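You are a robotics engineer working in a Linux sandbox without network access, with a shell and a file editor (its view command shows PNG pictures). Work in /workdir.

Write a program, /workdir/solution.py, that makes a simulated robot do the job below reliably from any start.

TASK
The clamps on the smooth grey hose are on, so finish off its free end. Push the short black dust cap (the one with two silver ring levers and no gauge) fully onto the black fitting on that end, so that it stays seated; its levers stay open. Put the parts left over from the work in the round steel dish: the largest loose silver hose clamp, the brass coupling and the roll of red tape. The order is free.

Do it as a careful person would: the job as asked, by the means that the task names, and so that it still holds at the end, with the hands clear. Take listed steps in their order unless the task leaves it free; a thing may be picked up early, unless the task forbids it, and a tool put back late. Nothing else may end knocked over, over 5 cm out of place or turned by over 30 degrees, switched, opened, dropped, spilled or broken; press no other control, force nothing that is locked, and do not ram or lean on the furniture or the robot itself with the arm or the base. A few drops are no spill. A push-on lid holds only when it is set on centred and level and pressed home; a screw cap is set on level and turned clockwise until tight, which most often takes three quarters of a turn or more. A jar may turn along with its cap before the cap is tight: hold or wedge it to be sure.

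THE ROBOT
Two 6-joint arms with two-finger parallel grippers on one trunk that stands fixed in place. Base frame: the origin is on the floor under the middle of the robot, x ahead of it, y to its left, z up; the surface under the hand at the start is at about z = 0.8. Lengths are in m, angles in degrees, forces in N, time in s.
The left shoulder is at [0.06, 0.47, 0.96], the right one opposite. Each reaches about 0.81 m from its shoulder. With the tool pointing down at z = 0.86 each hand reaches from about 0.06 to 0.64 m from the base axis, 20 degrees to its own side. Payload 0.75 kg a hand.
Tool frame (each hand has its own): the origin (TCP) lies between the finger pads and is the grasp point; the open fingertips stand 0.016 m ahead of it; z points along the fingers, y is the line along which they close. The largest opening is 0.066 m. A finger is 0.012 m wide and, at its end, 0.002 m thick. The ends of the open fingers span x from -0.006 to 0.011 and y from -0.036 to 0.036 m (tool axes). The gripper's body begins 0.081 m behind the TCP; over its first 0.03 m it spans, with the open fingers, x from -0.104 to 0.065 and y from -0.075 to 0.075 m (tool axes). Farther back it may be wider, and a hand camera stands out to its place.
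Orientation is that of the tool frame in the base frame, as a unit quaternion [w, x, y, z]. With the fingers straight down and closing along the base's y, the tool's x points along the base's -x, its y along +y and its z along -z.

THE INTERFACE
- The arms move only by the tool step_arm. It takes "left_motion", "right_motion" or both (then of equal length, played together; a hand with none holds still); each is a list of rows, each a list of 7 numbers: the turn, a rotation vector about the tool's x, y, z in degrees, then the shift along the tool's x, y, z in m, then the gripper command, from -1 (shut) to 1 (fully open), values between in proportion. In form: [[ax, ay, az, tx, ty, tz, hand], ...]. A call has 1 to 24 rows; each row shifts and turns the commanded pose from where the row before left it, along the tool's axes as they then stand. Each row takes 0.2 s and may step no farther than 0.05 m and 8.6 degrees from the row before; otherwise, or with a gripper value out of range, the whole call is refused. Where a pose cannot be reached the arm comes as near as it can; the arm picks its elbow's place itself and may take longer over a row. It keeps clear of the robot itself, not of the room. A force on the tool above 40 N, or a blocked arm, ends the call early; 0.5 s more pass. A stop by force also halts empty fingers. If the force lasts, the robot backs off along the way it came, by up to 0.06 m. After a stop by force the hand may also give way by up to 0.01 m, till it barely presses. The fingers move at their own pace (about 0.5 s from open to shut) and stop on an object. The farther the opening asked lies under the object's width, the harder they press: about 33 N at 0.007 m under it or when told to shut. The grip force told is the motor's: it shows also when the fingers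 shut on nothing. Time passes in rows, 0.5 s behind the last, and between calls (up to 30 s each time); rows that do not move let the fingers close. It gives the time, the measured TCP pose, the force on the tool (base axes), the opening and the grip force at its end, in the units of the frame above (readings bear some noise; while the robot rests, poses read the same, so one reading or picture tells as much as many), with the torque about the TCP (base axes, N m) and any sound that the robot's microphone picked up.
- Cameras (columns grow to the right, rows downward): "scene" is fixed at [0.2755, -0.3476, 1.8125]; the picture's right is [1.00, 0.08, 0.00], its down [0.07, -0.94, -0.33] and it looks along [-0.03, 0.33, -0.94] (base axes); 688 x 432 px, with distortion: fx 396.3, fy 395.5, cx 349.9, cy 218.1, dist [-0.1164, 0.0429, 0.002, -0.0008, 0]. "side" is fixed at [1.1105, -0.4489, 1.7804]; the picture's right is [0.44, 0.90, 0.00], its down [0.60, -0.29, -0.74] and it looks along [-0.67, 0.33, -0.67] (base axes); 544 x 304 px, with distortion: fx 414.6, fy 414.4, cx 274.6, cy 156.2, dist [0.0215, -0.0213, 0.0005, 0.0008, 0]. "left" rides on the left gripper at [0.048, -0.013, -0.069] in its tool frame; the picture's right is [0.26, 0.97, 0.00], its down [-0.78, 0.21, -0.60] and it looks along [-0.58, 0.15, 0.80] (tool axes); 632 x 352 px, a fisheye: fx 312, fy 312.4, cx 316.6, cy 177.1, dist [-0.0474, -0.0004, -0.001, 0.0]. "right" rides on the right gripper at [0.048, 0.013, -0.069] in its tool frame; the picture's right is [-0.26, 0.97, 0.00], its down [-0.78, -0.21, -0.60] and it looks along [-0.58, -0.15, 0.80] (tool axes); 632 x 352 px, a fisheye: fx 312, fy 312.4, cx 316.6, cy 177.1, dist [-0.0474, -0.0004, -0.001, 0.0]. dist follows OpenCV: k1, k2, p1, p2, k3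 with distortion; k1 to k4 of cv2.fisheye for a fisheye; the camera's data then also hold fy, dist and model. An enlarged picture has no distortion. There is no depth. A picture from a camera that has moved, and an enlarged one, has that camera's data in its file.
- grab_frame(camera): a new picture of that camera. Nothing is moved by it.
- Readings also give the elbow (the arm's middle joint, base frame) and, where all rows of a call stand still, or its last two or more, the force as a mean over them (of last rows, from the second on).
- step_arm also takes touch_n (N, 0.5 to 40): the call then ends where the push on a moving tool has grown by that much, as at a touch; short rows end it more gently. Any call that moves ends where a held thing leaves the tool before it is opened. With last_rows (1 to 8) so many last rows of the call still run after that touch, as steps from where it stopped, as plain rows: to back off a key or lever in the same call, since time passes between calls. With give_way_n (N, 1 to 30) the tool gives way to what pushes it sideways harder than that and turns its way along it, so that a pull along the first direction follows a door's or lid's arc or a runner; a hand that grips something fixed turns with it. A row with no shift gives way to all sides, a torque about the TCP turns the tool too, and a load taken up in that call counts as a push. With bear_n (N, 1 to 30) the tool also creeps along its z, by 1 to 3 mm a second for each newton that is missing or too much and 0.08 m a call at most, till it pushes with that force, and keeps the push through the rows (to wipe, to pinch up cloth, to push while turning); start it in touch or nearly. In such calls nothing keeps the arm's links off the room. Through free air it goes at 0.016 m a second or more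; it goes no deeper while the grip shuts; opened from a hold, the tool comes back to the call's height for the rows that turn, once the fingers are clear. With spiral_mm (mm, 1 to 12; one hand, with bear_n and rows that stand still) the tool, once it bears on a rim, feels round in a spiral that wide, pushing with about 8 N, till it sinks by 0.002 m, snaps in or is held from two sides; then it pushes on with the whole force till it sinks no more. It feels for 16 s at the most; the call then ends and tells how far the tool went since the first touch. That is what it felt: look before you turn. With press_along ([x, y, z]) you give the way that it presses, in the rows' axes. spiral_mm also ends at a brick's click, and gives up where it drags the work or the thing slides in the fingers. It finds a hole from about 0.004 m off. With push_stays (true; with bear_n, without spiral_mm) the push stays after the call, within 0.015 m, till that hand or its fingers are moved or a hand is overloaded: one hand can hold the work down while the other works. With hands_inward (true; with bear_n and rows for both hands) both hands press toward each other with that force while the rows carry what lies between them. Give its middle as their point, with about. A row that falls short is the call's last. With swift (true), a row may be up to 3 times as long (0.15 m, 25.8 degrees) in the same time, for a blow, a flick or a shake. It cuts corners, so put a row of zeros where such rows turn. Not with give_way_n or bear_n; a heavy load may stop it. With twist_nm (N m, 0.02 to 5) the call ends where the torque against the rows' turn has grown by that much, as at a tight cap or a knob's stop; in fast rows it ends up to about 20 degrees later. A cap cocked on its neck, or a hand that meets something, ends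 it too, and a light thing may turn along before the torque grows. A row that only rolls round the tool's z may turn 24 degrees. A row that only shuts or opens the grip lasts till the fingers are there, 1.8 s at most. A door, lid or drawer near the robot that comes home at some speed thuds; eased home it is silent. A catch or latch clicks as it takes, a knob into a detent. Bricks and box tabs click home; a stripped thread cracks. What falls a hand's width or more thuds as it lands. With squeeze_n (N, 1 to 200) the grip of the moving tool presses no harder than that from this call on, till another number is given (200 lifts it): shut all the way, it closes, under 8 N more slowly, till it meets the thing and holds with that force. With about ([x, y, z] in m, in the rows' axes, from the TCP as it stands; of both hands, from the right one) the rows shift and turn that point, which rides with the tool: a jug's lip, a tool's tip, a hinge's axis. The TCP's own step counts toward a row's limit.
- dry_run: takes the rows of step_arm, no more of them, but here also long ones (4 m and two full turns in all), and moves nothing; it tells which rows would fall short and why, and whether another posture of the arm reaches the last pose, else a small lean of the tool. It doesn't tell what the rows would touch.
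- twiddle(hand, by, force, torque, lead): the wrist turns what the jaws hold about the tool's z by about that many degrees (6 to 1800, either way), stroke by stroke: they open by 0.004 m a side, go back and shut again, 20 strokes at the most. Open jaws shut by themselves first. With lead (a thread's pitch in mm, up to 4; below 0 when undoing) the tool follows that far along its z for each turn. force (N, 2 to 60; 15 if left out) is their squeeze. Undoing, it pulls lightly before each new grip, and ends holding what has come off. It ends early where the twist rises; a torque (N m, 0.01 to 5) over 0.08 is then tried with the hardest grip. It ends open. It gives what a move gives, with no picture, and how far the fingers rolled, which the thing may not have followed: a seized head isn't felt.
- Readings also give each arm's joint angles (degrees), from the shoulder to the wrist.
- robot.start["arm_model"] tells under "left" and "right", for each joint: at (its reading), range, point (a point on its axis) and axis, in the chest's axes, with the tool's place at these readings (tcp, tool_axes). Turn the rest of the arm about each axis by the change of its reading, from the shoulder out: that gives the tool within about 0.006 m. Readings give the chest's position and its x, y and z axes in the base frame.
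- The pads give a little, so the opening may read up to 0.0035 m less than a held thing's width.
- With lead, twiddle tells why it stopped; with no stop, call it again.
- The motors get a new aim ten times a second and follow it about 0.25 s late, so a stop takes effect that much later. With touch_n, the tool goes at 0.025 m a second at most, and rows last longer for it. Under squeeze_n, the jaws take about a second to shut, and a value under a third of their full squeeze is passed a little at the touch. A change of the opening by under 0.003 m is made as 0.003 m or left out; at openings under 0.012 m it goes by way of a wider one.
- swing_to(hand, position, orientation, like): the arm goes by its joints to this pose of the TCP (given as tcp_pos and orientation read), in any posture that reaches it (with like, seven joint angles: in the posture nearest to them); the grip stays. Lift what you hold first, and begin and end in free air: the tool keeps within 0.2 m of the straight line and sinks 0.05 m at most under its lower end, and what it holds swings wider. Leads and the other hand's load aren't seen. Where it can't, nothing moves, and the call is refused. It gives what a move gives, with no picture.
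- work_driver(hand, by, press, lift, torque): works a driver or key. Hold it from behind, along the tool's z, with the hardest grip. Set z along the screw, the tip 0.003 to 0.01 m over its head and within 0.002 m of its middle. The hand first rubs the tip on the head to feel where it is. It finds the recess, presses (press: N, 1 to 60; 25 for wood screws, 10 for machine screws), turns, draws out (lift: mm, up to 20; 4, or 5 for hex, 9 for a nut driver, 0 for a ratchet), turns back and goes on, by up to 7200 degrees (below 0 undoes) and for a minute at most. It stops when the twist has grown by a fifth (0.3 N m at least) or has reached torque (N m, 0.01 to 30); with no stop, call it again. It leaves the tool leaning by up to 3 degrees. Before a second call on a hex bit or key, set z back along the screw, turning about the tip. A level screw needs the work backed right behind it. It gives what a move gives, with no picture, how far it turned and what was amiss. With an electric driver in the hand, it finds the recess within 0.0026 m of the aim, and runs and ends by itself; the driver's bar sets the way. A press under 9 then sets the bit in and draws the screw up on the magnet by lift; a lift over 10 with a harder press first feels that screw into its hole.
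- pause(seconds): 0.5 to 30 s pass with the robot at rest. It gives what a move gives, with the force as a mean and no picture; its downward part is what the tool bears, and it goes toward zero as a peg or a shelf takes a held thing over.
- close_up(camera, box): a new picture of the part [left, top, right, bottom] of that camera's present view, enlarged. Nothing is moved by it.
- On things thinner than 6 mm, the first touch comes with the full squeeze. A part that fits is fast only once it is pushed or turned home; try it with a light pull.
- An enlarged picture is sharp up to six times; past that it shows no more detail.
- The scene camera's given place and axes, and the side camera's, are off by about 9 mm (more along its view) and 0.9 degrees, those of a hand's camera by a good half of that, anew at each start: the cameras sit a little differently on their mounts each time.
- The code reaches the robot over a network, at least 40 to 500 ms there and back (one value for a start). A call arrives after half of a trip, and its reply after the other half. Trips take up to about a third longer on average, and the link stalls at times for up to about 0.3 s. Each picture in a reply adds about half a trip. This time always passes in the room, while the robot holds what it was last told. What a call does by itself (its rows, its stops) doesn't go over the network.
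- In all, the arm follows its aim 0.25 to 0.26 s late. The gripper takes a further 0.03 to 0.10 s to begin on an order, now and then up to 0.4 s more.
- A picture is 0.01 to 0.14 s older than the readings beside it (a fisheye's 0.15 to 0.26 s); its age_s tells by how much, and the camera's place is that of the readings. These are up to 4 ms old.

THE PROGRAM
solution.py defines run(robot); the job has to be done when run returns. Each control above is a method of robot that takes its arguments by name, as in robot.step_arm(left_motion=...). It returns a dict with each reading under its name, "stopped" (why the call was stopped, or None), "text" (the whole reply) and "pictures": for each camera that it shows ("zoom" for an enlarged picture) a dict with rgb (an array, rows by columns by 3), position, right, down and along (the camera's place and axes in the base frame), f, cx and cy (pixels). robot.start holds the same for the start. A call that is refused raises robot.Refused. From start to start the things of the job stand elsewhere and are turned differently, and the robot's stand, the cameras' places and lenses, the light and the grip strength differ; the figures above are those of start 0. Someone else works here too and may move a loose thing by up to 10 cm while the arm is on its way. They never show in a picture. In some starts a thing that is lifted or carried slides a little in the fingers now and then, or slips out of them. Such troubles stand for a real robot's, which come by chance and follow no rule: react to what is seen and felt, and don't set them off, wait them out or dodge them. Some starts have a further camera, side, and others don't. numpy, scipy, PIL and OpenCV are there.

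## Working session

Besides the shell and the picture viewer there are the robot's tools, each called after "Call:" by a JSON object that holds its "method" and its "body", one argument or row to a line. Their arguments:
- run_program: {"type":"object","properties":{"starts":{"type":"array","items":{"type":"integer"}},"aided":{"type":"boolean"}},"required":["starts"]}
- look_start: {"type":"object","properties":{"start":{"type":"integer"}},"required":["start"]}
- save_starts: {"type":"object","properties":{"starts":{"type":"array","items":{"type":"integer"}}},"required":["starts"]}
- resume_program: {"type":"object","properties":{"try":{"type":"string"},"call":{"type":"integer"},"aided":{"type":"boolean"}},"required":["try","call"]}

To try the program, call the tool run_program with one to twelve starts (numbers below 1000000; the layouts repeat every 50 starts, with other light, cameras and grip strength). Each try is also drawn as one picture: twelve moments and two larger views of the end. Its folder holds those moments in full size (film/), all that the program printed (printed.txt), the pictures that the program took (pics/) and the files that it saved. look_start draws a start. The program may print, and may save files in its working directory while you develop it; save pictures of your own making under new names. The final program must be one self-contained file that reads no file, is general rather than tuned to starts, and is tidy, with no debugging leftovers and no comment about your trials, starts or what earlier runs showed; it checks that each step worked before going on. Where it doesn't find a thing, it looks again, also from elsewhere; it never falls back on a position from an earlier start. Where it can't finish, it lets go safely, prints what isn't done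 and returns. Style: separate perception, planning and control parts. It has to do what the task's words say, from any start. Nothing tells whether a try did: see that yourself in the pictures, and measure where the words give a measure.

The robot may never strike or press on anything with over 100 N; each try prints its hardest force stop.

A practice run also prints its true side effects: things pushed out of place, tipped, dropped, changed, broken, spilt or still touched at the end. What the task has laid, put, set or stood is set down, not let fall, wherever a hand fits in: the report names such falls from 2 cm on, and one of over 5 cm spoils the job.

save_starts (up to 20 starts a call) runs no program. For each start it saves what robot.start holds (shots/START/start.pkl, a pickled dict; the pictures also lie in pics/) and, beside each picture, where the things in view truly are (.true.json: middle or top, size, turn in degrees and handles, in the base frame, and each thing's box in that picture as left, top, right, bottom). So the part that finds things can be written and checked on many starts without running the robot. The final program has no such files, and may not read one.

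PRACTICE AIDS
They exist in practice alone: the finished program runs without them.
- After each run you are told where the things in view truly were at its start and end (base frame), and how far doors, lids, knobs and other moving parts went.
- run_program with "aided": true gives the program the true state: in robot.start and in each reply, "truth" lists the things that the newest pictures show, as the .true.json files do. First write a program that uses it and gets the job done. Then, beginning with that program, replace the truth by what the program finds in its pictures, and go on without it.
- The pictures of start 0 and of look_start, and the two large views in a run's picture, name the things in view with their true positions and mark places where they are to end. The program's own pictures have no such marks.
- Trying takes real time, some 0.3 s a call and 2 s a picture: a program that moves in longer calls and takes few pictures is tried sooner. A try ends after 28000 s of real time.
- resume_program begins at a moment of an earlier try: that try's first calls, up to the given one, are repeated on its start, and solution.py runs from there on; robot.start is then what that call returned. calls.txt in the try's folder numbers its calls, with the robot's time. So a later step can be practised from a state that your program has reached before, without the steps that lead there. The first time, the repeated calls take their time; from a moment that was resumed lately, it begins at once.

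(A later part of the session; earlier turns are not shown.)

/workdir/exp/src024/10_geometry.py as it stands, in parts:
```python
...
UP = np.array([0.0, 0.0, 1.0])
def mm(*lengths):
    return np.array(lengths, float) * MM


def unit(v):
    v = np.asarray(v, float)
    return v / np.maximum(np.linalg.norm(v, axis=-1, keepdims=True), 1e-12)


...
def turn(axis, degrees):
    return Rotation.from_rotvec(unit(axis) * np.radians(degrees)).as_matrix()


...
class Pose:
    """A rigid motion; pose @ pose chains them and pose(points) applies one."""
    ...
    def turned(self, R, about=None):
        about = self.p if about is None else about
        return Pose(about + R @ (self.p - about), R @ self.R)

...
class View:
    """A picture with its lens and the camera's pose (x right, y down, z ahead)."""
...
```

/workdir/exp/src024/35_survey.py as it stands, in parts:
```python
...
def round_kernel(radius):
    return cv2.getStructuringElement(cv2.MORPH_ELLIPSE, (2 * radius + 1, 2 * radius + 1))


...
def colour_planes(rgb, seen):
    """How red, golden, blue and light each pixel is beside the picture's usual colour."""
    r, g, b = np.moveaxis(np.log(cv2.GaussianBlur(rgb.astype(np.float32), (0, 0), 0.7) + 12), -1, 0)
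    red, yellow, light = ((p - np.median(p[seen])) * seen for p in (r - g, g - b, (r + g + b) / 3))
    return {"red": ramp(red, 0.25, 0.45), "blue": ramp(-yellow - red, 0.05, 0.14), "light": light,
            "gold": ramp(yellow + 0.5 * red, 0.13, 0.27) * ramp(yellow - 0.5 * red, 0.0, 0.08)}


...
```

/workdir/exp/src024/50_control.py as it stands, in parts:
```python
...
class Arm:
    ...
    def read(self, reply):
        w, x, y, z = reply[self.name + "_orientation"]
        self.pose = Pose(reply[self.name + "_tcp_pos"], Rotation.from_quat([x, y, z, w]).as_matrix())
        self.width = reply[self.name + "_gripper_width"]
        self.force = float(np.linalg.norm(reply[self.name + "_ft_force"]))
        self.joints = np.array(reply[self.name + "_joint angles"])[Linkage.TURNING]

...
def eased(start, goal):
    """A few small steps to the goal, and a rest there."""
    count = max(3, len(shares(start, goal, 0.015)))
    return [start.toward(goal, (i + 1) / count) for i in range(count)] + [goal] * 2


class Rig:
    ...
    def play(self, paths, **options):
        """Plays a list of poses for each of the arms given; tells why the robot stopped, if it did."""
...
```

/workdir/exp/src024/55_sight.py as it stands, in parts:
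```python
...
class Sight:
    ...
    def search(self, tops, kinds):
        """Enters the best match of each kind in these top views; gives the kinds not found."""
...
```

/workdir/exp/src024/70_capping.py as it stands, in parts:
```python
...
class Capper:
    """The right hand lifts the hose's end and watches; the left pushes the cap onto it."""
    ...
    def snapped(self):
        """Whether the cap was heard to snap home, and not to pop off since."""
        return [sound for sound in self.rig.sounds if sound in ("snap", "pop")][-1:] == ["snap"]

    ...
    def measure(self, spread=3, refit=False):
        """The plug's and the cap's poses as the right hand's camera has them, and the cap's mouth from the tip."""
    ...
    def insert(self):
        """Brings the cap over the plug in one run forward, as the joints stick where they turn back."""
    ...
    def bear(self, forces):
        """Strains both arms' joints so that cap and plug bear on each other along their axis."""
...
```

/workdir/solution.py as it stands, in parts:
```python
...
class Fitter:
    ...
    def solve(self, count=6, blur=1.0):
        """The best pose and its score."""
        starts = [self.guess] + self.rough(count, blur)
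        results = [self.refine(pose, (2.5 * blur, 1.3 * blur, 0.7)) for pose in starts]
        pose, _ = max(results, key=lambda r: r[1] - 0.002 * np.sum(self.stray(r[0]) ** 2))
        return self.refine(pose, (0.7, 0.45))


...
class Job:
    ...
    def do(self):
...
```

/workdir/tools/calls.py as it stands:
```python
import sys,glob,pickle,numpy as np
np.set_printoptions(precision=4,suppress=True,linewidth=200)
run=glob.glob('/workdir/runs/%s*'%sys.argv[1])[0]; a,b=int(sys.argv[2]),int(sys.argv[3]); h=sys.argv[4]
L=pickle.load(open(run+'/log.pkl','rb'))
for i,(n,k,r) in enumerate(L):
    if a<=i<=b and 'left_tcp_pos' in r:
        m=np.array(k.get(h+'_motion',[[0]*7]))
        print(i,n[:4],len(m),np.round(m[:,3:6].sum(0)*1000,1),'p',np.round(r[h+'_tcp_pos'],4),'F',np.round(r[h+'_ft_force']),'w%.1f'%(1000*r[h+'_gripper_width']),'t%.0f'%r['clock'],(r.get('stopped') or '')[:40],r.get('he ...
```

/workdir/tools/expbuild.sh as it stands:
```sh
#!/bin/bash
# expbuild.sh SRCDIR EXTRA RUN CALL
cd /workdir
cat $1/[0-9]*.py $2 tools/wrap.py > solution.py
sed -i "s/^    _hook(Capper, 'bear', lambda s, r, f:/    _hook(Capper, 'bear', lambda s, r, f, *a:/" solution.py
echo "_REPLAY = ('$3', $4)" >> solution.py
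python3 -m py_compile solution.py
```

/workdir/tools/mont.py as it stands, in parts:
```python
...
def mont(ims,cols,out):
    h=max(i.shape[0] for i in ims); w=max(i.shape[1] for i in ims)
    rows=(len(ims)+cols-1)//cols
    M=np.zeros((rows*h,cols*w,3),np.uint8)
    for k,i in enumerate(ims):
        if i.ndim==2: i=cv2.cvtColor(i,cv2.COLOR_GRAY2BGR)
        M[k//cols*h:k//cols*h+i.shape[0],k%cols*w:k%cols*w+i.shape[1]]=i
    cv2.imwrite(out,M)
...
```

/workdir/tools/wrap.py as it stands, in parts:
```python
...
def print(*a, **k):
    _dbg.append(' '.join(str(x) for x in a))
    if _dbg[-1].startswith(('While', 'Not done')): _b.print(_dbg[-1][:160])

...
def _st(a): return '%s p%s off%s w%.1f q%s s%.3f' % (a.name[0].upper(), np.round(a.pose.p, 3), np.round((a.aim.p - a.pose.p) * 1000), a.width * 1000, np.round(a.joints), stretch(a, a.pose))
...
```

View /workdir/runs/025_start25/film.png

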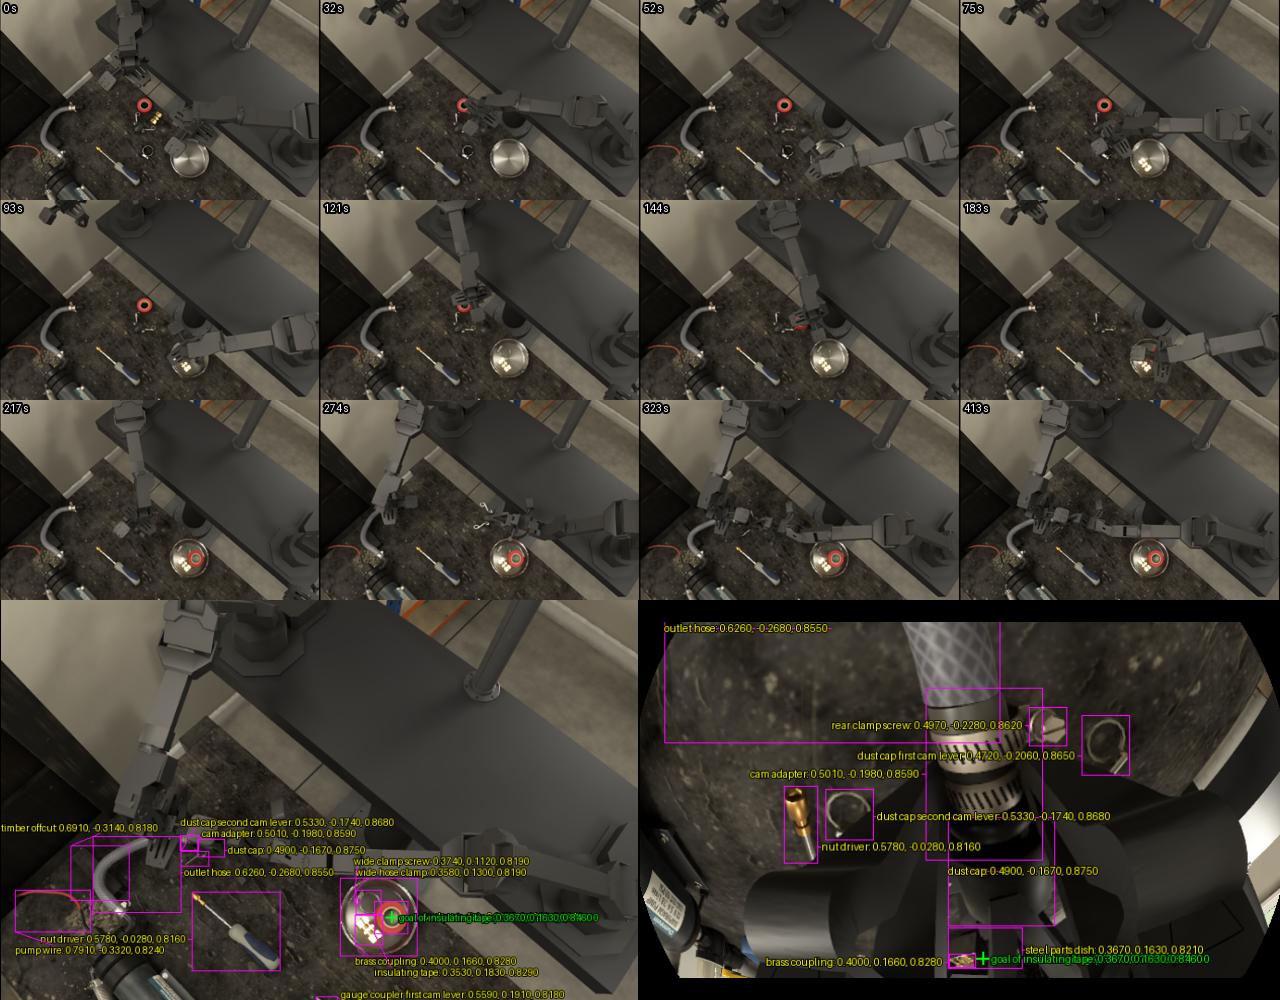

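```bash
cd /workdir && cat > tools/presses.py <<'E'
import sys,glob,re
for run in sorted(sum([glob.glob('/workdir/runs/%s*'%r) for r in sys.argv[1:]],[])):
    try: L=open(run+'/dbg.txt').read().split('\n')
    except: continue
    ms=[];fs=[];snap=False
    for l in L:
        if l.startswith('[') and 'insert' in l: ms=[];fs=[];snap=False
        if 'measure:' in l:
            m=[float(x) for x in re.search(r'mouth \[(.*?)\]',l).group(1).split()]; a=[float(x) for x in re.search(r'axis \[(.*?)\]',l).group(1).split()]; ms.append((m,a,l))
        if 'snap' in l: snap=True
        if 'bear:' in l:
            f=re.search(r'f=([\d/]+)',l).group(1); fs.append(f)
            if f=='0/0':
                print(run[-11:],'SNAP' if snap else '----',fs[-2],' '.join('%d:(%.0f,%.0f)'%(m[0],*a) for m,a,_ in ms[-7:]), 'q',re.search(r'q\[(.*?)\]',ms[-1][2]).group(1),ms[-1][2].split()[-1])
E
python3 tools/presses.py 021 022 023 024
```

```text
023_start12 SNAP 29/29 3:(-1,1) -1:(-0,0) -5:(-1,1) -11:(-1,1) -15:(-0,0) -18:(-1,-0) -18:(-1,1) q   48.   64.   42. -108.  -17.    6. s0.583
023_start20 SNAP 31/21 2:(-1,1) -1:(-1,1) -4:(-2,1) -11:(-1,1) -16:(-1,1) -21:(-1,1) -23:(-1,-0) q  51.  63.  50. -73. -18. -27. s0.572
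023_start28 SNAP 23/23 2:(0,0) 0:(0,0) -5:(1,0) -10:(1,1) -16:(1,0) -18:(3,-2) -18:(3,-2) q  58.  60.  51. -93.  -7.   4. s0.569
023_start34 SNAP 19/22 2:(-1,1) 0:(0,1) -4:(-0,1) -11:(-0,1) -15:(-0,2) -17:(0,1) -17:(-0,-0) q  51.  61.  55. -41. -17. -57. s0.563
024_start10 SNAP 19/19 6:(-0,1) 2:(0,0) 0:(0,1) -4:(0,0) -11:(-0,0) -15:(-0,0) -17:(-0,-0) q  50.  61.  51. -87. -14.  -5. s0.570
024_start24 SNAP 29/28 5:(-0,2) 2:(1,2) -1:(0,2) -5:(1,2) -10:(-0,2) -17:(-0,3) -20:(-0,3) q  57.  61.  54. -51.  -9. -42. s0.564
024_start25 ---- 49/41 5:(0,0) 2:(0,1) 0:(0,0) -4:(0,0) -12:(1,-4) -16:(1,-5) -18:(0,-6) q  53.  60.  52. -72. -12. -24. s0.568
024_start25 ---- 49/33 7:(1,0) 1:(0,0) 0:(1,0) -5:(1,0) -9:(2,0) -14:(1,-5) -16:(1,-6) q  52.  64.  51. -48. -18. -48. s0.570
024_start25 ---- 46/31 6:(-2,1) 2:(-2,1) 0:(-2,1) -4:(-2,1) -11:(-2,0) -16:(-1,-1) -21:(-1,-0) q  53.  62.  54. -34. -17. -62. s0.565
024_start25 SNAP 14/14 1:(-2,1) 0:(-2,1) -1:(-2,1) -4:(-2,1) -9:(-2,1) -17:(-2,3) -18:(-2,2) q  54.  61.  52. -52. -11. -49. s0.567
024_start34 ---- 46/36 5:(-0,1) 2:(-0,1) 0:(1,2) -6:(0,1) -10:(0,1) -15:(0,1) -17:(-0,0) q  52.  60.  58. -30. -16. -67. s0.556
024_start34 SNAP 39/33 6:(-0,0) 2:(-0,0) -1:(-0,0) -4:(-0,-0) -10:(-0,-0) -16:(-0,-0) -21:(-0,-0) q  52.  61.  55. -45. -15. -53. s0.563
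/024_start8 SNAP 14/14 3:(1,1) 2:(1,0) 0:(1,-0) -4:(1,0) -10:(1,1) -15:(1,1) -16:(1,1) q  47.  61.  49. -87. -19.  -3. s0.572
/024_start9 SNAP 23/23 6:(-1,1) 2:(-1,1) 0:(-1,1) -6:(0,0) -10:(0,0) -16:(0,1) -18:(-0,1) q   59.   61.   49. -111.   -6.   26. s0.573
```

```bash
cd /workdir && cat > exp/rock.py <<'E'


class Done(BaseException):
    pass

_old_press = Capper.press_home
def _press(self):
    rec = self.rig.robot
    if len(rec.log) < len(rec.old):
        return _old_press(self)
    left = self.left
    forces = {self.left: 8.0, self.right: 8.0}
    self.bear(forces)
    forces = {self.left: 18.0, self.right: 16.0}
    self.bear(forces)
    aim = left.aim
    cap = aim @ left.load.held
    level = unit(np.cross(UP, cap.R[:, 0]))
    pivot = cap((-0.009, 0, 0))
    for name, axis, a in (('p', level, 4), ('p', level, 8), ('p', level, 0), ('p', level, -4), ('p', level, -8), ('p', level, 0),
                          ('y', np.cross(cap.R[:, 0], level), 5), ('y', np.cross(cap.R[:, 0], level), -5), ('p', level, 0)):
        goal = aim.turned(turn(axis, a), pivot)
        self.rig.play({left: eased(left.aim, goal)})
        print('ROCK', name, a, self.snapped())
        self.measure(refit=True)
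        if self.snapped(): break
    _b.print('snapped', self.snapped(), name, a)
    self.bear(dict.fromkeys(forces, 0.0))
    raise Done()
Capper.press_home = _press
_run0 = run
def run(robot):
    try: _run0(robot)
    except Done: pass
E
tools/expbuild.sh exp/src024 exp/rock.py 024_start25 258
```

```text
(no output)
```

Call:
{"method": "resume_program", "body": {
  "try": "024_start25",
  "call": 258
}}

```text
start 25: the program ran to its end; ended at 392 s after 6 calls; force stops 0; side effects: adapter was pushed out of place; adapter is still touched; dust cap is still touched; picture: runs/026_start25/film.png
truly, at the start (base frame, m): wide hose clamp middle [0.458, 0.023, 0.805], turned 15.0 degrees; steel parts dish middle [0.367, 0.164, 0.821], turned -164.0 degrees; cam adapter middle [0.528, -0.331, 0.817], turned -132.0 degrees; brass coupling middle [0.333, -0.046, 0.814], turned -173.0 degrees; insulating tape middle [0.324, -0.122, 0.809], turned 98.0 degrees; dust cap second cam lever middle [0.391, -0.104, 0.818], turned to 125.0 degrees (shut 0.0, open 125.0); dust cap middle [0.419, -0.07, 0.818], turned 90.0 degrees; dust cap first cam lever middle [0.391, -0.036, 0.818], turned to 125.0 degrees (shut 0.0, open 125.0); wide clamp screw middle [0.475, 0.04, 0.805], turned to -0.0 degrees (shut 0.0, open 720.0); gauge coupler first cam lever middle [0.559, 0.191, 0.818], turned to 0.0 degrees (shut 0.0, open 125.0); test valve lever middle [0.566, 0.265, 0.845], turned to 0.0 degrees (shut 0.0, open 90.0); nut driver middle [0.578, -0.028, 0.816], turned 94.0 degrees; gauge coupler middle [0.582, 0.24, 0.827], turned -177.0 degrees; gauge coupler second cam lever middle [0.61, 0.193, 0.818], turned to 0.0 degrees (shut 0.0,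 open 125.0); rear clamp screw middle [0.534, -0.359, 0.827], turned to 0.0 degrees (shut 0.0, open 1980.0); pump outlet clamp screw middle [0.684, -0.206, 0.855], turned to 630.0 degrees (shut 0.0, open 720.0)
truly, at the end (base frame, m): wide hose clamp middle [0.358, 0.13, 0.819], turned -79.0 degrees; steel parts dish middle [0.367, 0.163, 0.821], turned -165.0 degrees; cam adapter middle [0.498, -0.188, 0.859], turned -156.0 degrees; brass coupling middle [0.4, 0.166, 0.828], turned 83.0 degrees; insulating tape middle [0.353, 0.183, 0.829], turned 109.0 degrees; dust cap middle [0.488, -0.161, 0.876], turned -150.0 degrees; rear clamp screw middle [0.494, -0.219, 0.859], turned to 0.0 degrees (shut 0.0, open 1980.0); front clamp screw middle [0.493, -0.193, 0.844], turned to 0.0 degrees (shut 0.0, open 720.0); dust cap second cam lever middle [0.53, -0.167, 0.864], turned to 125.0 degrees (shut 0.0, open 125.0); dust cap first cam lever middle [0.47, -0.201, 0.866], turned to 125.0 degrees (shut 0.0, open 125.0); outlet hose middle [0.623, -0.262, 0.852]; pump outlet clamp screw middle [0.684, -0.206, 0.855], turned to 630.0 degrees (shut 0.0, open 720.0); nut driver middle [0.578, -0.028, 0.816], turned 94.0 degrees; timber offcut middle [0.691, -0.314, 0.818], turned 91.0 degrees; wide clamp screw middle [0.374, 0.112, 0.819], turned to 0.0 degrees (shut 0.0, open 720.0); pump wire middle [0.791, -0.332, 0.824]
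truly, parts that move: dust cap second cam lever turns from 0 (shut) to 125 (open) degrees: 125 at the start, 125 to 125 on the way, 125 at the end; dust cap first cam lever turns from 0 (shut) to 125 (open) degrees: 125 at the start, 125 to 125 on the way, 125 at the end; wide clamp screw turns from 0 (shut) to 720 (open) degrees: -0 at the start, -0 to -0 on the way, 0 at the end; gauge coupler first cam lever turns from 0 (shut) to 125 (open) degrees: 0 at the start, 0 to 0 on the way, 0 at the end; test valve lever turns from 0 (shut) to 90 (open) degrees: 0 at the start, 0 to 0 on the way, 0 at the end; gauge coupler second cam lever turns from 0 (shut) to 125 (open) degrees: 0 at the start, 0 to 0 on the way, 0 at the end; rear clamp screw turns from 0 (shut) to 1980 (open) degrees: 0 at the start, 0 to 0 on the way, 0 at the end; pump outlet clamp screw turns from 0 (shut) to 720 (open) degrees: 630 at the start, 630 to 630 on the way, 630 at the end
snapped True p 4
```

```bash
cd /workdir; grep "bear:\|measure:\|step_arm\|ROCK" runs/026_start25/dbg.txt | sed -n '/\[258\]/,$p' | sed 's/  */ /g' | cut -c1-190; python3 tools/calls.py 026_start25 257 300 left
```

```text
 [258] measure: mouth [-18.7 -1.7 2.7] axis [ 0.5 -5.5] L p[ 0.484 -0.153 0.882] off[-2. -2. 0.] w36.4 q[ 53. 60. 52. -72. -12. -24.] s0.568
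 [259] bear: f=8/8 L[-4. 11. 7.] R[ -3. -21. -10.] R p[ 0.51 -0.196 0.869] off[-18. 37. 19.] w22.3 q[ 25. 42. 65. 16. 76. -101.] s0.541
 [260] bear: f=18/16 L[-3. 12. 8.] R[ 8. -24. -8.] R p[ 0.51 -0.196 0.869] off[-27. 52. 23.] w22.3 q[ 25. 42. 65. 16. 76. -101.] s0.541
 [261] step_arm ['heard: snap']
ROCK p 4 True
 [263] measure: mouth [-24.5 -1.1 2.6] axis [ 2.3 -6.7] L p[ 0.483 -0.155 0.881] off[-10. -7. 1.] w36.4 q[ 53. 60. 50. -106. -10. 12.] s0.572
 [264] bear: f=0/0 L[-0. 0. -1.] R[14. -7. -3.] R p[ 0.508 -0.192 0.87 ] off[-10. 24. 15.] w22.1 q[ 26. 41. 65. 17. 76. -100.] s0.541
257 step 5 [-0.1  0.4  4.4] p [ 0.4844 -0.1534  0.8824] F [-7. 15. 11.] w36.4 t353  
259 step 5 [-4.6  5.9 -0.9] p [ 0.4846 -0.1532  0.882 ] F [-4. 11.  7.] w36.4 t384  
260 step 5 [-6.3 -7.2  2.6] p [ 0.4846 -0.1537  0.8827] F [-3. 12.  8.] w36.4 t386  
261 step 5 [ 0.   1.4 -0. ] p [ 0.4831 -0.1547  0.8809] F [-10.  15.  12.] w36.4 t388  snap
264 step 5 [ 8.9  9.5 -4.4] p [ 0.4835 -0.1543  0.882 ] F [-0.  0. -1.] w36.4 t392  
```

```bash
cd /workdir && cat > exp/rock2.py <<'E'


class Done(BaseException):
    pass

def _rock(self):
    left = self.left
    aim = left.aim
    cap = aim @ left.load.held
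    level = unit(np.cross(UP, cap.R[:, 0]))
    for way in (0, 180, 90, 270):
        goal = aim.turned(turn(turn(cap.R[:, 0], way) @ level, 4), cap(mm(-9, 0, 0)))
        stopped = self.rig.play({left: eased(aim, goal) + eased(goal, aim)[:-1]})
        print('ROCK', way, self.snapped(), _st(left), self.right.force, left.force)
        if stopped or self.snapped():
            break
_old_press = Capper.press_home
def _press(self):
    rec = self.rig.robot
    if len(rec.log) < len(rec.old):
        return _old_press(self)
    forces = {self.left: 8.0, self.right: 8.0}
    self.bear(forces)
    for step in self.FORCE_STEPS:
        if not self.snapped():
            forces = {arm: force + np.clip(self.FORCE_LIMIT - 2 - arm.force, 0.0, step) for arm, force in forces.items()}
            self.bear(forces)
        if not self.snapped() and max(forces.values()) > 16:
            _rock(self)
    _b.print('snapped', self.snapped(), list(forces.values()))
    self.bear(dict.fromkeys(forces, 0.0))
    raise Done()
Capper.press_home = _press
_run0 = run
def run(robot):
    try: _run0(robot)
    except Done: pass
E
tools/expbuild.sh exp/src024 exp/rock2.py 024_start34 290; sed -n 289,291p runs/024_start34/calls.txt
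```

```text
289 417.2 s step_arm
290 417.3 s close_up
291 420.1 s step_arm
```

Call:
{"method": "resume_program", "body": {
  "try": "024_start34",
  "call": 290
}}

```text
start 34: the program ran to its end; ended at 468 s after 10 calls; force stops 1, the hardest at 40 N; side effects: adapter was pushed out of place; adapter is still touched; dust cap is still touched; coupling was dropped, not set down; brass coupling was let fall 7 cm into its place; picture: runs/027_start34/film.png
truly, at the start (base frame, m): wide hose clamp middle [0.472, 0.018, 0.805], turned 48.0 degrees; steel parts dish middle [0.423, 0.19, 0.821], turned 160.0 degrees; cam adapter middle [0.528, -0.331, 0.817], turned -132.0 degrees; brass coupling middle [0.344, -0.047, 0.814], turned -64.0 degrees; insulating tape middle [0.364, -0.235, 0.809], turned -116.0 degrees; dust cap first cam lever middle [0.391, -0.036, 0.818], turned to 125.0 degrees (shut 0.0, open 125.0); dust cap second cam lever middle [0.391, -0.104, 0.818], turned to 125.0 degrees (shut 0.0, open 125.0); dust cap middle [0.419, -0.07, 0.818], turned 90.0 degrees; wide clamp screw middle [0.476, 0.042, 0.805], turned to -0.0 degrees (shut 0.0, open 720.0); rear clamp screw middle [0.534, -0.359, 0.827], turned to 0.0 degrees (shut 0.0, open 1980.0); nut driver middle [0.578, -0.028, 0.816], turned 94.0 degrees; gauge coupler first cam lever middle [0.559, 0.191, 0.818], turned to 0.0 degrees (shut 0.0, open 125.0); test valve lever middle [0.566, 0.265, 0.845], turned to 0.0 degrees (shut 0.0, open 90.0); gauge coupler middle [0.582, 0.24, 0.827], turned -177.0 degrees; gauge coupler second cam lever middle [0.61, 0.193, 0.818], turned to 0.0 degrees (shut 0.0, open 125.0); outlet hose middle [0.658, -0.318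, 0.847]
truly, at the end (base frame, m): wide hose clamp middle [0.418, 0.151, 0.819], turned 41.0 degrees; steel parts dish middle [0.42, 0.186, 0.821], turned 165.0 degrees; cam adapter middle [0.502, -0.185, 0.859], turned -156.0 degrees; brass coupling middle [0.369, 0.1, 0.813], turned -31.0 degrees; insulating tape middle [0.395, 0.199, 0.823], turned -73.0 degrees; dust cap middle [0.491, -0.156, 0.871], turned -154.0 degrees; rear clamp screw middle [0.497, -0.216, 0.861], turned to 0.0 degrees (shut 0.0, open 1980.0); dust cap second cam lever middle [0.535, -0.166, 0.868], turned to 125.0 degrees (shut 0.0, open 125.0); dust cap first cam lever middle [0.473, -0.195, 0.859], turned to 125.0 degrees (shut 0.0, open 125.0); outlet hose middle [0.625, -0.263, 0.857]; nut driver middle [0.578, -0.028, 0.816], turned 94.0 degrees; timber offcut middle [0.691, -0.314, 0.818], turned 91.0 degrees; pump wire middle [0.791, -0.332, 0.824]; wide clamp screw middle [0.425, 0.174, 0.819], turned to 0.0 degrees (shut 0.0, open 720.0); pump inlet clamp screw middle [0.845, -0.148, 0.843], turned to 630.0 degrees (shut 0.0, open 720.0); gauge coupler first cam lever middle [0.559, 0.191, 0.818], turned to 0.0 degrees (shut 0.0, open 125.0)
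truly, parts that move: dust cap first cam lever turns from 0 (shut) to 125 (open) degrees: 125 at the start, 125 to 125 on the way, 125 at the end; dust cap second cam lever turns from 0 (shut) to 125 (open) degrees: 125 at the start, 125 to 125 on the way, 125 at the end; wide clamp screw turns from 0 (shut) to 720 (open) degrees: -0 at the start, -0 to -0 on the way, 0 at the end; rear clamp screw turns from 0 (shut) to 1980 (open) degrees: 0 at the start, 0 to 0 on the way, 0 at the end; gauge coupler first cam lever turns from 0 (shut) to 125 (open) degrees: 0 at the start, 0 to 0 on the way, 0 at the end; test valve lever turns from 0 (shut) to 90 (open) degrees: 0 at the start, 0 to 0 on the way, 0 at the end; gauge coupler second cam lever turns from 0 (shut) to 125 (open) degrees: 0 at the start, 0 to 0 on the way, 0 at the end; pump rocker switch turns from -12 (shut) to 12 (open) degrees: -12 at the start, -12 to -12 on the way, -12 at the end
While dealing with the brass coupling: the brass coupling slipped out of the left hand.
While dealing with the brass coupling: the brass coupling is out of reach.
While dealing with the brass coupling: the brass coupling is out of reach.
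While dealing with the red tape: the left hand lost sight of the red tape.
snapped True [np.float64(23.0), np.float64(16.830666788560283)]
```

```bash
cd /workdir; grep "bear:\|measure:\|step_arm\|ROCK" runs/027_start34/dbg.txt | sed -n '/\[290\]/,$p' | sed 's/  */ /g' | cut -c1-170; tools/expbuild.sh exp/src024 exp/rock2.py 024_start25 383
```

```text
 [290] measure: mouth [-17.9 -0.7 0.5] axis [-0. 0.5] L p[ 0.496 -0.138 0.872] off[-1. -2. -4.] w36.4 q[ 52. 60. 58. -30. -16. -67.] s0.556
 [291] bear: f=8/8 L[ 10. -12. -3.] R[-19. -28. -8.] R p[ 0.512 -0.196 0.867] off[-18. 35. 15.] w22.4 q[ 25. 42. 65. 16. 76. -98.] s0.541
 [292] bear: f=14/8 L[ 5. -0. -2.] R[-11. -27. -4.] R p[ 0.513 -0.196 0.868] off[-20. 40. 17.] w22.4 q[ 25. 42. 64. 16. 76. -98.] s0.543
 [293] step_arm stopped in row 4 (right hand): the force on the tool passed its limit at 40 N (the reading []
 [293] bear: f=19/12 L[-1. 1. 0.] R[ 6. -3. -1.] R p[ 0.518 -0.207 0.868] off[0. 0. 0.] w22.8 q[ 24. 42. 63. 15. 78. -96.] s0.544
ROCK 0 False L p[ 0.498 -0.139 0.88 ] off[ 0. 1. -3.] w36.4 q[ 52. 60. 57. -29. -16. -68.] s0.558 7.481978348003955 5.281098370604357
ROCK 180 False L p[ 0.498 -0.137 0.876] off[ 0. -1. 0.] w36.4 q[ 52. 60. 58. -27. -18. -70.] s0.556 7.882258559575422 6.432728814430157
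ROCK 90 False L p[ 0.497 -0.137 0.876] off[ 1. -0. 0.] w36.4 q[ 52. 60. 58. -29. -16. -68.] s0.556 9.447751055145346 15.025977505640025
ROCK 270 False L p[ 0.498 -0.138 0.878] off[-0. 0. -1.] w36.4 q[ 52. 60. 57. -29. -17. -68.] s0.557 9.77036335045939 13.092364186807515
 [298] bear: f=23/16 L[-1. 11. 0.] R[ 28. -17. -6.] R p[ 0.514 -0.202 0.867] off[-23. 47. 22.] w22.4 q[ 25. 42. 64. 15. 77. -97.] s0.543
 [299] step_arm ['heard: snap']
ROCK 0 True L p[ 0.497 -0.139 0.88 ] off[-10. -10. 7.] w36.4 q[ 52. 60. 57. -28. -16. -69.] s0.557 26.201145013147805 6.077828559609098
 [300] bear: f=0/0 L[ 6. -8. -6.] R[ 11. -13. -6.] R p[ 0.512 -0.196 0.873] off[-10. 25. 16.] w22.4 q[ 26. 42. 64. 15. 77. -97.] s0.543
```

Call:
{"method": "resume_program", "body": {
  "try": "024_start25",
  "call": 383
}}

```text
start 25: the program ran to its end; ended at 591 s after 12 calls; force stops 5, the hardest at 40 N; side effects: adapter was pushed out of place; adapter is still touched; dust cap is still touched; picture: runs/028_start25/film.png
truly, at the start (base frame, m): wide hose clamp middle [0.458, 0.023, 0.805], turned 15.0 degrees; steel parts dish middle [0.367, 0.164, 0.821], turned -164.0 degrees; cam adapter middle [0.528, -0.331, 0.817], turned -132.0 degrees; brass coupling middle [0.333, -0.046, 0.814], turned -173.0 degrees; insulating tape middle [0.324, -0.122, 0.809], turned 98.0 degrees; dust cap second cam lever middle [0.391, -0.104, 0.818], turned to 125.0 degrees (shut 0.0, open 125.0); dust cap middle [0.419, -0.07, 0.818], turned 90.0 degrees; dust cap first cam lever middle [0.391, -0.036, 0.818], turned to 125.0 degrees (shut 0.0, open 125.0); wide clamp screw middle [0.475, 0.04, 0.805], turned to -0.0 degrees (shut 0.0, open 720.0); gauge coupler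 first cam lever middle [0.559, 0.191, 0.818], turned to 0.0 degrees (shut 0.0, open 125.0); test valve lever middle [0.566, 0.265, 0.845], turned to 0.0 degrees (shut 0.0, open 90.0); nut driver middle [0.578, -0.028, 0.816], turned 94.0 degrees; gauge coupler middle [0.582, 0.24, 0.827], turned -177.0 degrees; gauge coupler second cam lever middle [0.61, 0.193, 0.818], turned to 0.0 degrees (shut 0.0, open 125.0); rear clamp screw middle [0.534, -0.359, 0.827], turned to 0.0 degrees (shut 0.0, open 1980.0); pump outlet clamp screw middle [0.684, -0.206, 0.855], turned to 630.0 degrees (shut 0.0, open 720.0)
truly, at the end (base frame, m): wide hose clamp middle [0.358, 0.13, 0.819], turned -79.0 degrees; steel parts dish middle [0.367, 0.163, 0.821], turned -165.0 degrees; cam adapter middle [0.497, -0.195, 0.86], turned -153.0 degrees; brass coupling middle [0.4, 0.166, 0.828], turned 83.0 degrees; insulating tape middle [0.353, 0.183, 0.829], turned 109.0 degrees; dust cap middle [0.485, -0.166, 0.871], turned -151.0 degrees; rear clamp screw middle [0.494, -0.226, 0.864], turned to 0.0 degrees (shut 0.0, open 1980.0); front clamp screw middle [0.493, -0.203, 0.846], turned to 0.0 degrees (shut 0.0, open 720.0); dust cap second cam lever middle [0.529, -0.173, 0.864], turned to 125.0 degrees (shut 0.0, open 125.0); dust cap first cam lever middle [0.469, -0.207, 0.865], turned to 125.0 degrees (shut 0.0, open 125.0); outlet hose middle [0.624, -0.267, 0.858]; pump outlet clamp screw middle [0.684, -0.206, 0.855], turned to 630.0 degrees (shut 0.0, open 720.0); nut driver middle [0.578, -0.028, 0.816], turned 94.0 degrees; timber offcut middle [0.691, -0.314, 0.818], turned 91.0 degrees; wide clamp screw middle [0.374, 0.112, 0.819], turned to 0.0 degrees (shut 0.0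, open 720.0); pump wire middle [0.791, -0.332, 0.824]
truly, parts that move: dust cap second cam lever turns from 0 (shut) to 125 (open) degrees: 125 at the start, 125 to 125 on the way, 125 at the end; dust cap first cam lever turns from 0 (shut) to 125 (open) degrees: 125 at the start, 125 to 125 on the way, 125 at the end; wide clamp screw turns from 0 (shut) to 720 (open) degrees: -0 at the start, -0 to -0 on the way, 0 at the end; gauge coupler first cam lever turns from 0 (shut) to 125 (open) degrees: 0 at the start, 0 to 0 on the way, 0 at the end; test valve lever turns from 0 (shut) to 90 (open) degrees: 0 at the start, 0 to 0 on the way, 0 at the end; gauge coupler second cam lever turns from 0 (shut) to 125 (open) degrees: 0 at the start, 0 to 0 on the way, 0 at the end; rear clamp screw turns from 0 (shut) to 1980 (open) degrees: 0 at the start, 0 to 0 on the way, 0 at the end; pump outlet clamp screw turns from 0 (shut) to 720 (open) degrees: 630 at the start, 630 to 630 on the way, 630 at the end
snapped True [np.float64(23.0), np.float64(19.613026492357832)]
```

```bash
cd /workdir; grep "bear:\|measure:\|step_arm\|ROCK" runs/028_start25/dbg.txt | sed -n '/\[383\]/,$p' | sed 's/  */ /g' | cut -c1-170
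```

```text
 [383] measure: mouth [-21.6 1. 2.7] axis [-1. -0.5] L p[ 0.485 -0.156 0.872] off[-2. -1. -6.] w36.4 q[ 53. 62. 54. -34. -17. -62.] s0.565
 [384] bear: f=8/8 L[ 2. -1. -5.] R[ 11. -13. -8.] R p[ 0.508 -0.196 0.865] off[-12. 27. 18.] w22.3 q[ 25. 42. 66. 17. 76. -102.] s0.539
 [385] bear: f=14/14 L[-5. 13. 1.] R[ 19. -16. -11.] R p[ 0.508 -0.196 0.865] off[-20. 39. 20.] w22.3 q[ 25. 42. 66. 17. 76. -102.] s0.540
 [386] bear: f=19/19 L[-1. 8. -1.] R[ 22. -20. -9.] R p[ 0.508 -0.196 0.864] off[-26. 48. 22.] w22.3 q[ 25. 42. 65. 17. 76. -103.] s0.539
ROCK 0 False L p[ 0.483 -0.157 0.876] off[-9. -8. 3.] w36.4 q[ 54. 62. 54. -35. -16. -61.] s0.565 30.786035795470646 2.137755832643195
ROCK 180 False L p[ 0.484 -0.157 0.875] off[-10. -8. 4.] w36.4 q[ 53. 62. 53. -35. -17. -60.] s0.565 32.34331461059612 15.876082640248507
ROCK 90 False L p[ 0.483 -0.157 0.876] off[-10. -8. 3.] w36.4 q[ 54. 62. 54. -35. -16. -61.] s0.565 30.3344688432153 9.66695401871758
ROCK 270 False L p[ 0.484 -0.158 0.876] off[-11. -7. 3.] w36.4 q[ 53. 62. 53. -36. -16. -60.] s0.566 33.38697350764217 16.5716625599244
 [391] bear: f=23/19 L[-5. 18. 1.] R[ 16. -24. -11.] R p[ 0.508 -0.197 0.87 ] off[-26. 49. 22.] w22.3 q[ 25. 41. 65. 17. 77. -103.] s0.539
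ROCK 0 False L p[ 0.484 -0.16 0.88 ] off[-11. -8. 2.] w36.4 q[ 54. 62. 53. -37. -15. -59.] s0.567 30.10465080348882 6.105735008989499
ROCK 180 False L p[ 0.484 -0.159 0.879] off[-11. -9. 4.] w36.4 q[ 53. 62. 53. -35. -17. -60.] s0.566 30.612089115249876 11.815244390193543
 [394] step_arm ['heard: snap']
ROCK 90 True L p[ 0.483 -0.159 0.879] off[-11. -9. 4.] w36.4 q[ 54. 62. 53. -36. -16. -60.] s0.566 29.10721560025967 7.59670981412348
 [395] bear: f=0/0 L[ 6. -6. -4.] R[10. -8. -6.] R p[ 0.507 -0.197 0.874] off[-4. 14. 15.] w22.3 q[ 25. 41. 66. 18. 77. -102.] s0.539
```

```bash
cd /workdir && cat > tools/dumpfits.py <<'E'
"""Replays runs offline with their own solution.py and dumps the inputs of the coupling's fits."""
import sys,glob,os,pickle,numpy as np,types
out=[]
class Stop(BaseException): pass
for run in sorted(sum([glob.glob('/workdir/runs/%s*'%r) for r in sys.argv[1:]],[])):
    src=open(run+'/solution.py').read()
    m=types.ModuleType('s'); sys.modules['s']=m; g=m.__dict__; exec(src,g)
    g['note']=lambda *a,**k:None
    name=os.path.basename(run); g['_REPLAY']=(name,70)
    class R:
        start=None
        class Refused(Exception): pass
        def __getattr__(s,n): raise Stop()
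    rec=g['_Rec'](R())
    init=g['Fitter'].__init__; solve=g['Fitter'].solve
    def solve2(self,*a,**k):
        r=solve(self,*a,**k)
        if self.parts is g['COUPLING'].parts:
            v=self.image.view; arm=cur[0].rig.left if np.linalg.norm(cur[0].rig.left.pose.p-v.pose.p)<0.1 else cur[0].rig.right
            out.append(dict(run=name,n=len(rec.log)-1,rgb=v.rgb.copy(),pose=(v.pose.p,v.pose.R),f=v.f,c=v.c,guess=(self.guess.p,self.guess.R),spreads=self.spreads,hand=(arm.pose.p,arm.pose.R),w=arm.width,old=(r[0].p,r[0].R,r[1])))
        return r
    g['Fitter'].solve=solve2
    cur=[g['Job'](rec)]
    try: cur[0].do()
    except Stop: pass
    except AssertionError as e: print(name,e)
    print(name,len(out),flush=True)
pickle.dump(out,open('/workdir/exp/coupling_fits.pkl','wb'))
E
mkdir -p /tmp/w && cd /tmp/w && timeout 570 python3 /workdir/tools/dumpfits.py 021 022 023 024 2>&1 | grep -v "^While" | tail -20
```

```text
Traceback (most recent call last):
  File "/workdir/tools/dumpfits.py", line 23, in <module>
    cur=[g['Job'](rec)]
         ~^^^^^^^
KeyError: 'Job'
```

```bash
cd /workdir && tail -5 runs/021*/solution.py | cut -c1-100; grep -n "^class\|^def run" runs/021*/solution.py | tail -8; python3 - <<'E'
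p='/workdir/tools/dumpfits.py'
s=open(p).read()
s=s.replace("arm=cur[0].rig.left if np.linalg.norm(cur[0].rig.left.pose.p-v.pose.p)<0.1 else cur[0].rig.right","arm=cur[0].left if np.linalg.norm(cur[0].left.pose.p-v.pose.p)<0.1 else cur[0].right")
s=s.replace("""    cur=[g['Job'](rec)]
    try: cur[0].do()""","""    cur=[]; ri=g['Rig'].__init__
    def ri2(self,r): ri(self,r); cur.append(self)
    g['Rig'].__init__=ri2
    try: g['_run'](rec)""")
open(p,'w').write(s)
E
cd /tmp/w && timeout 570 python3 /workdir/tools/dumpfits.py 021 022 023 024 2>&1 | grep -v "^While" | tail -20
```

```text
    for _n in ('hand_over', 'take_hose', 'insert', 'part_hands', 'lay_hose_back', 'stand_left_up'): 
    _hook(Capper, 'draw_hose', lambda s, r: _st(s.right) + _f(s.right.carried()) + ' held' + _f(s.ri
    _hook(Capper, 'measure', lambda s, r, *a, **k: 'mouth %s axis %s %s' % (_f(r[2]), np.round(np.de
    _hook(Capper, 'bear', lambda s, r, f: 'f=%d L%s R%s %s' % (f, *(np.round([l for l in s.rig.robot
_REPLAY = ()
1002:class Arm:
1050:class Rig:
1163:class Sight:
1263:class Handler:
1404:class Capper:
1566:def run(robot):
1582:class _Rec:
1605:def run(robot):
021_start7 0
022_start1 0
022_start20 0
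022_start23 0
022_start6 0
023_start12 0
023_start20 0
023_start28 0
023_start34 0
024_start10 4
024_start24 9
024_start25 13
024_start34 16
024_start8 20
024_start9 27
```

```bash
cd /workdir && sed -i "s/if self.parts is g\['COUPLING'\].parts:/if self.image.plane.max() <= 1.0:/" tools/dumpfits.py && cd /tmp/w && timeout 570 python3 /workdir/tools/dumpfits.py 021 022 023 024 2>&1 | grep -v "^While" | tail -20
```

```text
021_start7 3
022_start1 7
022_start20 11
022_start23 15
022_start6 19
023_start12 23
023_start20 27
023_start28 31
023_start34 35
024_start10 39
024_start24 44
024_start25 48
024_start34 51
024_start8 55
024_start9 62
```

```bash
cd /workdir && cat > exp/hull.py <<'E'
import sys,pickle,time
exec(''.join(open('/workdir/src/'+f).read() for f in ('10_geometry.py','20_fit.py','30_models.py','35_survey.py','38_kinds.py')))
from scipy.optimize import least_squares
sys.path.insert(0,'/workdir/tools')
from mont import mont
D=pickle.load(open('/workdir/exp/coupling_fits.pkl','rb'))
def mkview(d):
    v=View.__new__(View); v.rgb=d['rgb']; v.height,v.width=v.rgb.shape[:2]; v.pose=Pose(*d['pose']); v.f=d['f']; v.c=d['c']; v.model=None; v.dist=None; return v
def golden_hull(view):
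    gold = colour_planes(view.rgb, view.rgb.max(2) > 0)["gold"] > 0.9
    gold = cv2.morphologyEx(gold.astype(np.uint8), cv2.MORPH_OPEN, round_kernel(3))
    patches = cv2.findContours(cv2.morphologyEx(gold, cv2.MORPH_CLOSE, round_kernel(9)), cv2.RETR_EXTERNAL, cv2.CHAIN_APPROX_SIMPLE)[0]
    return (cv2.convexHull(max(patches, key=cv2.contourArea))[:,0].astype(float) if patches else None), gold
if __name__=='__main__':
    ims=[]
    for d in D[::2]:
        v=mkview(d); h,g=golden_hull(v); im=v.rgb[...,::-1].copy()
        cs=cv2.findContours(g,cv2.RETR_LIST,cv2.CHAIN_APPROX_SIMPLE)[0]; cv2.drawContours(im,cs,-1,(255,0,0),2)
        if h is not None: cv2.polylines(im,[h.astype(np.int32)],True,(0,255,0),3)
        ims.append(cv2.resize(im,(236,236),interpolation=cv2.INTER_AREA))
    mont(ims,8,'/workdir/v/a.png'); print(v.rgb.shape)
E
python3 exp/hull.py
```

```text
(632, 632, 3)
```

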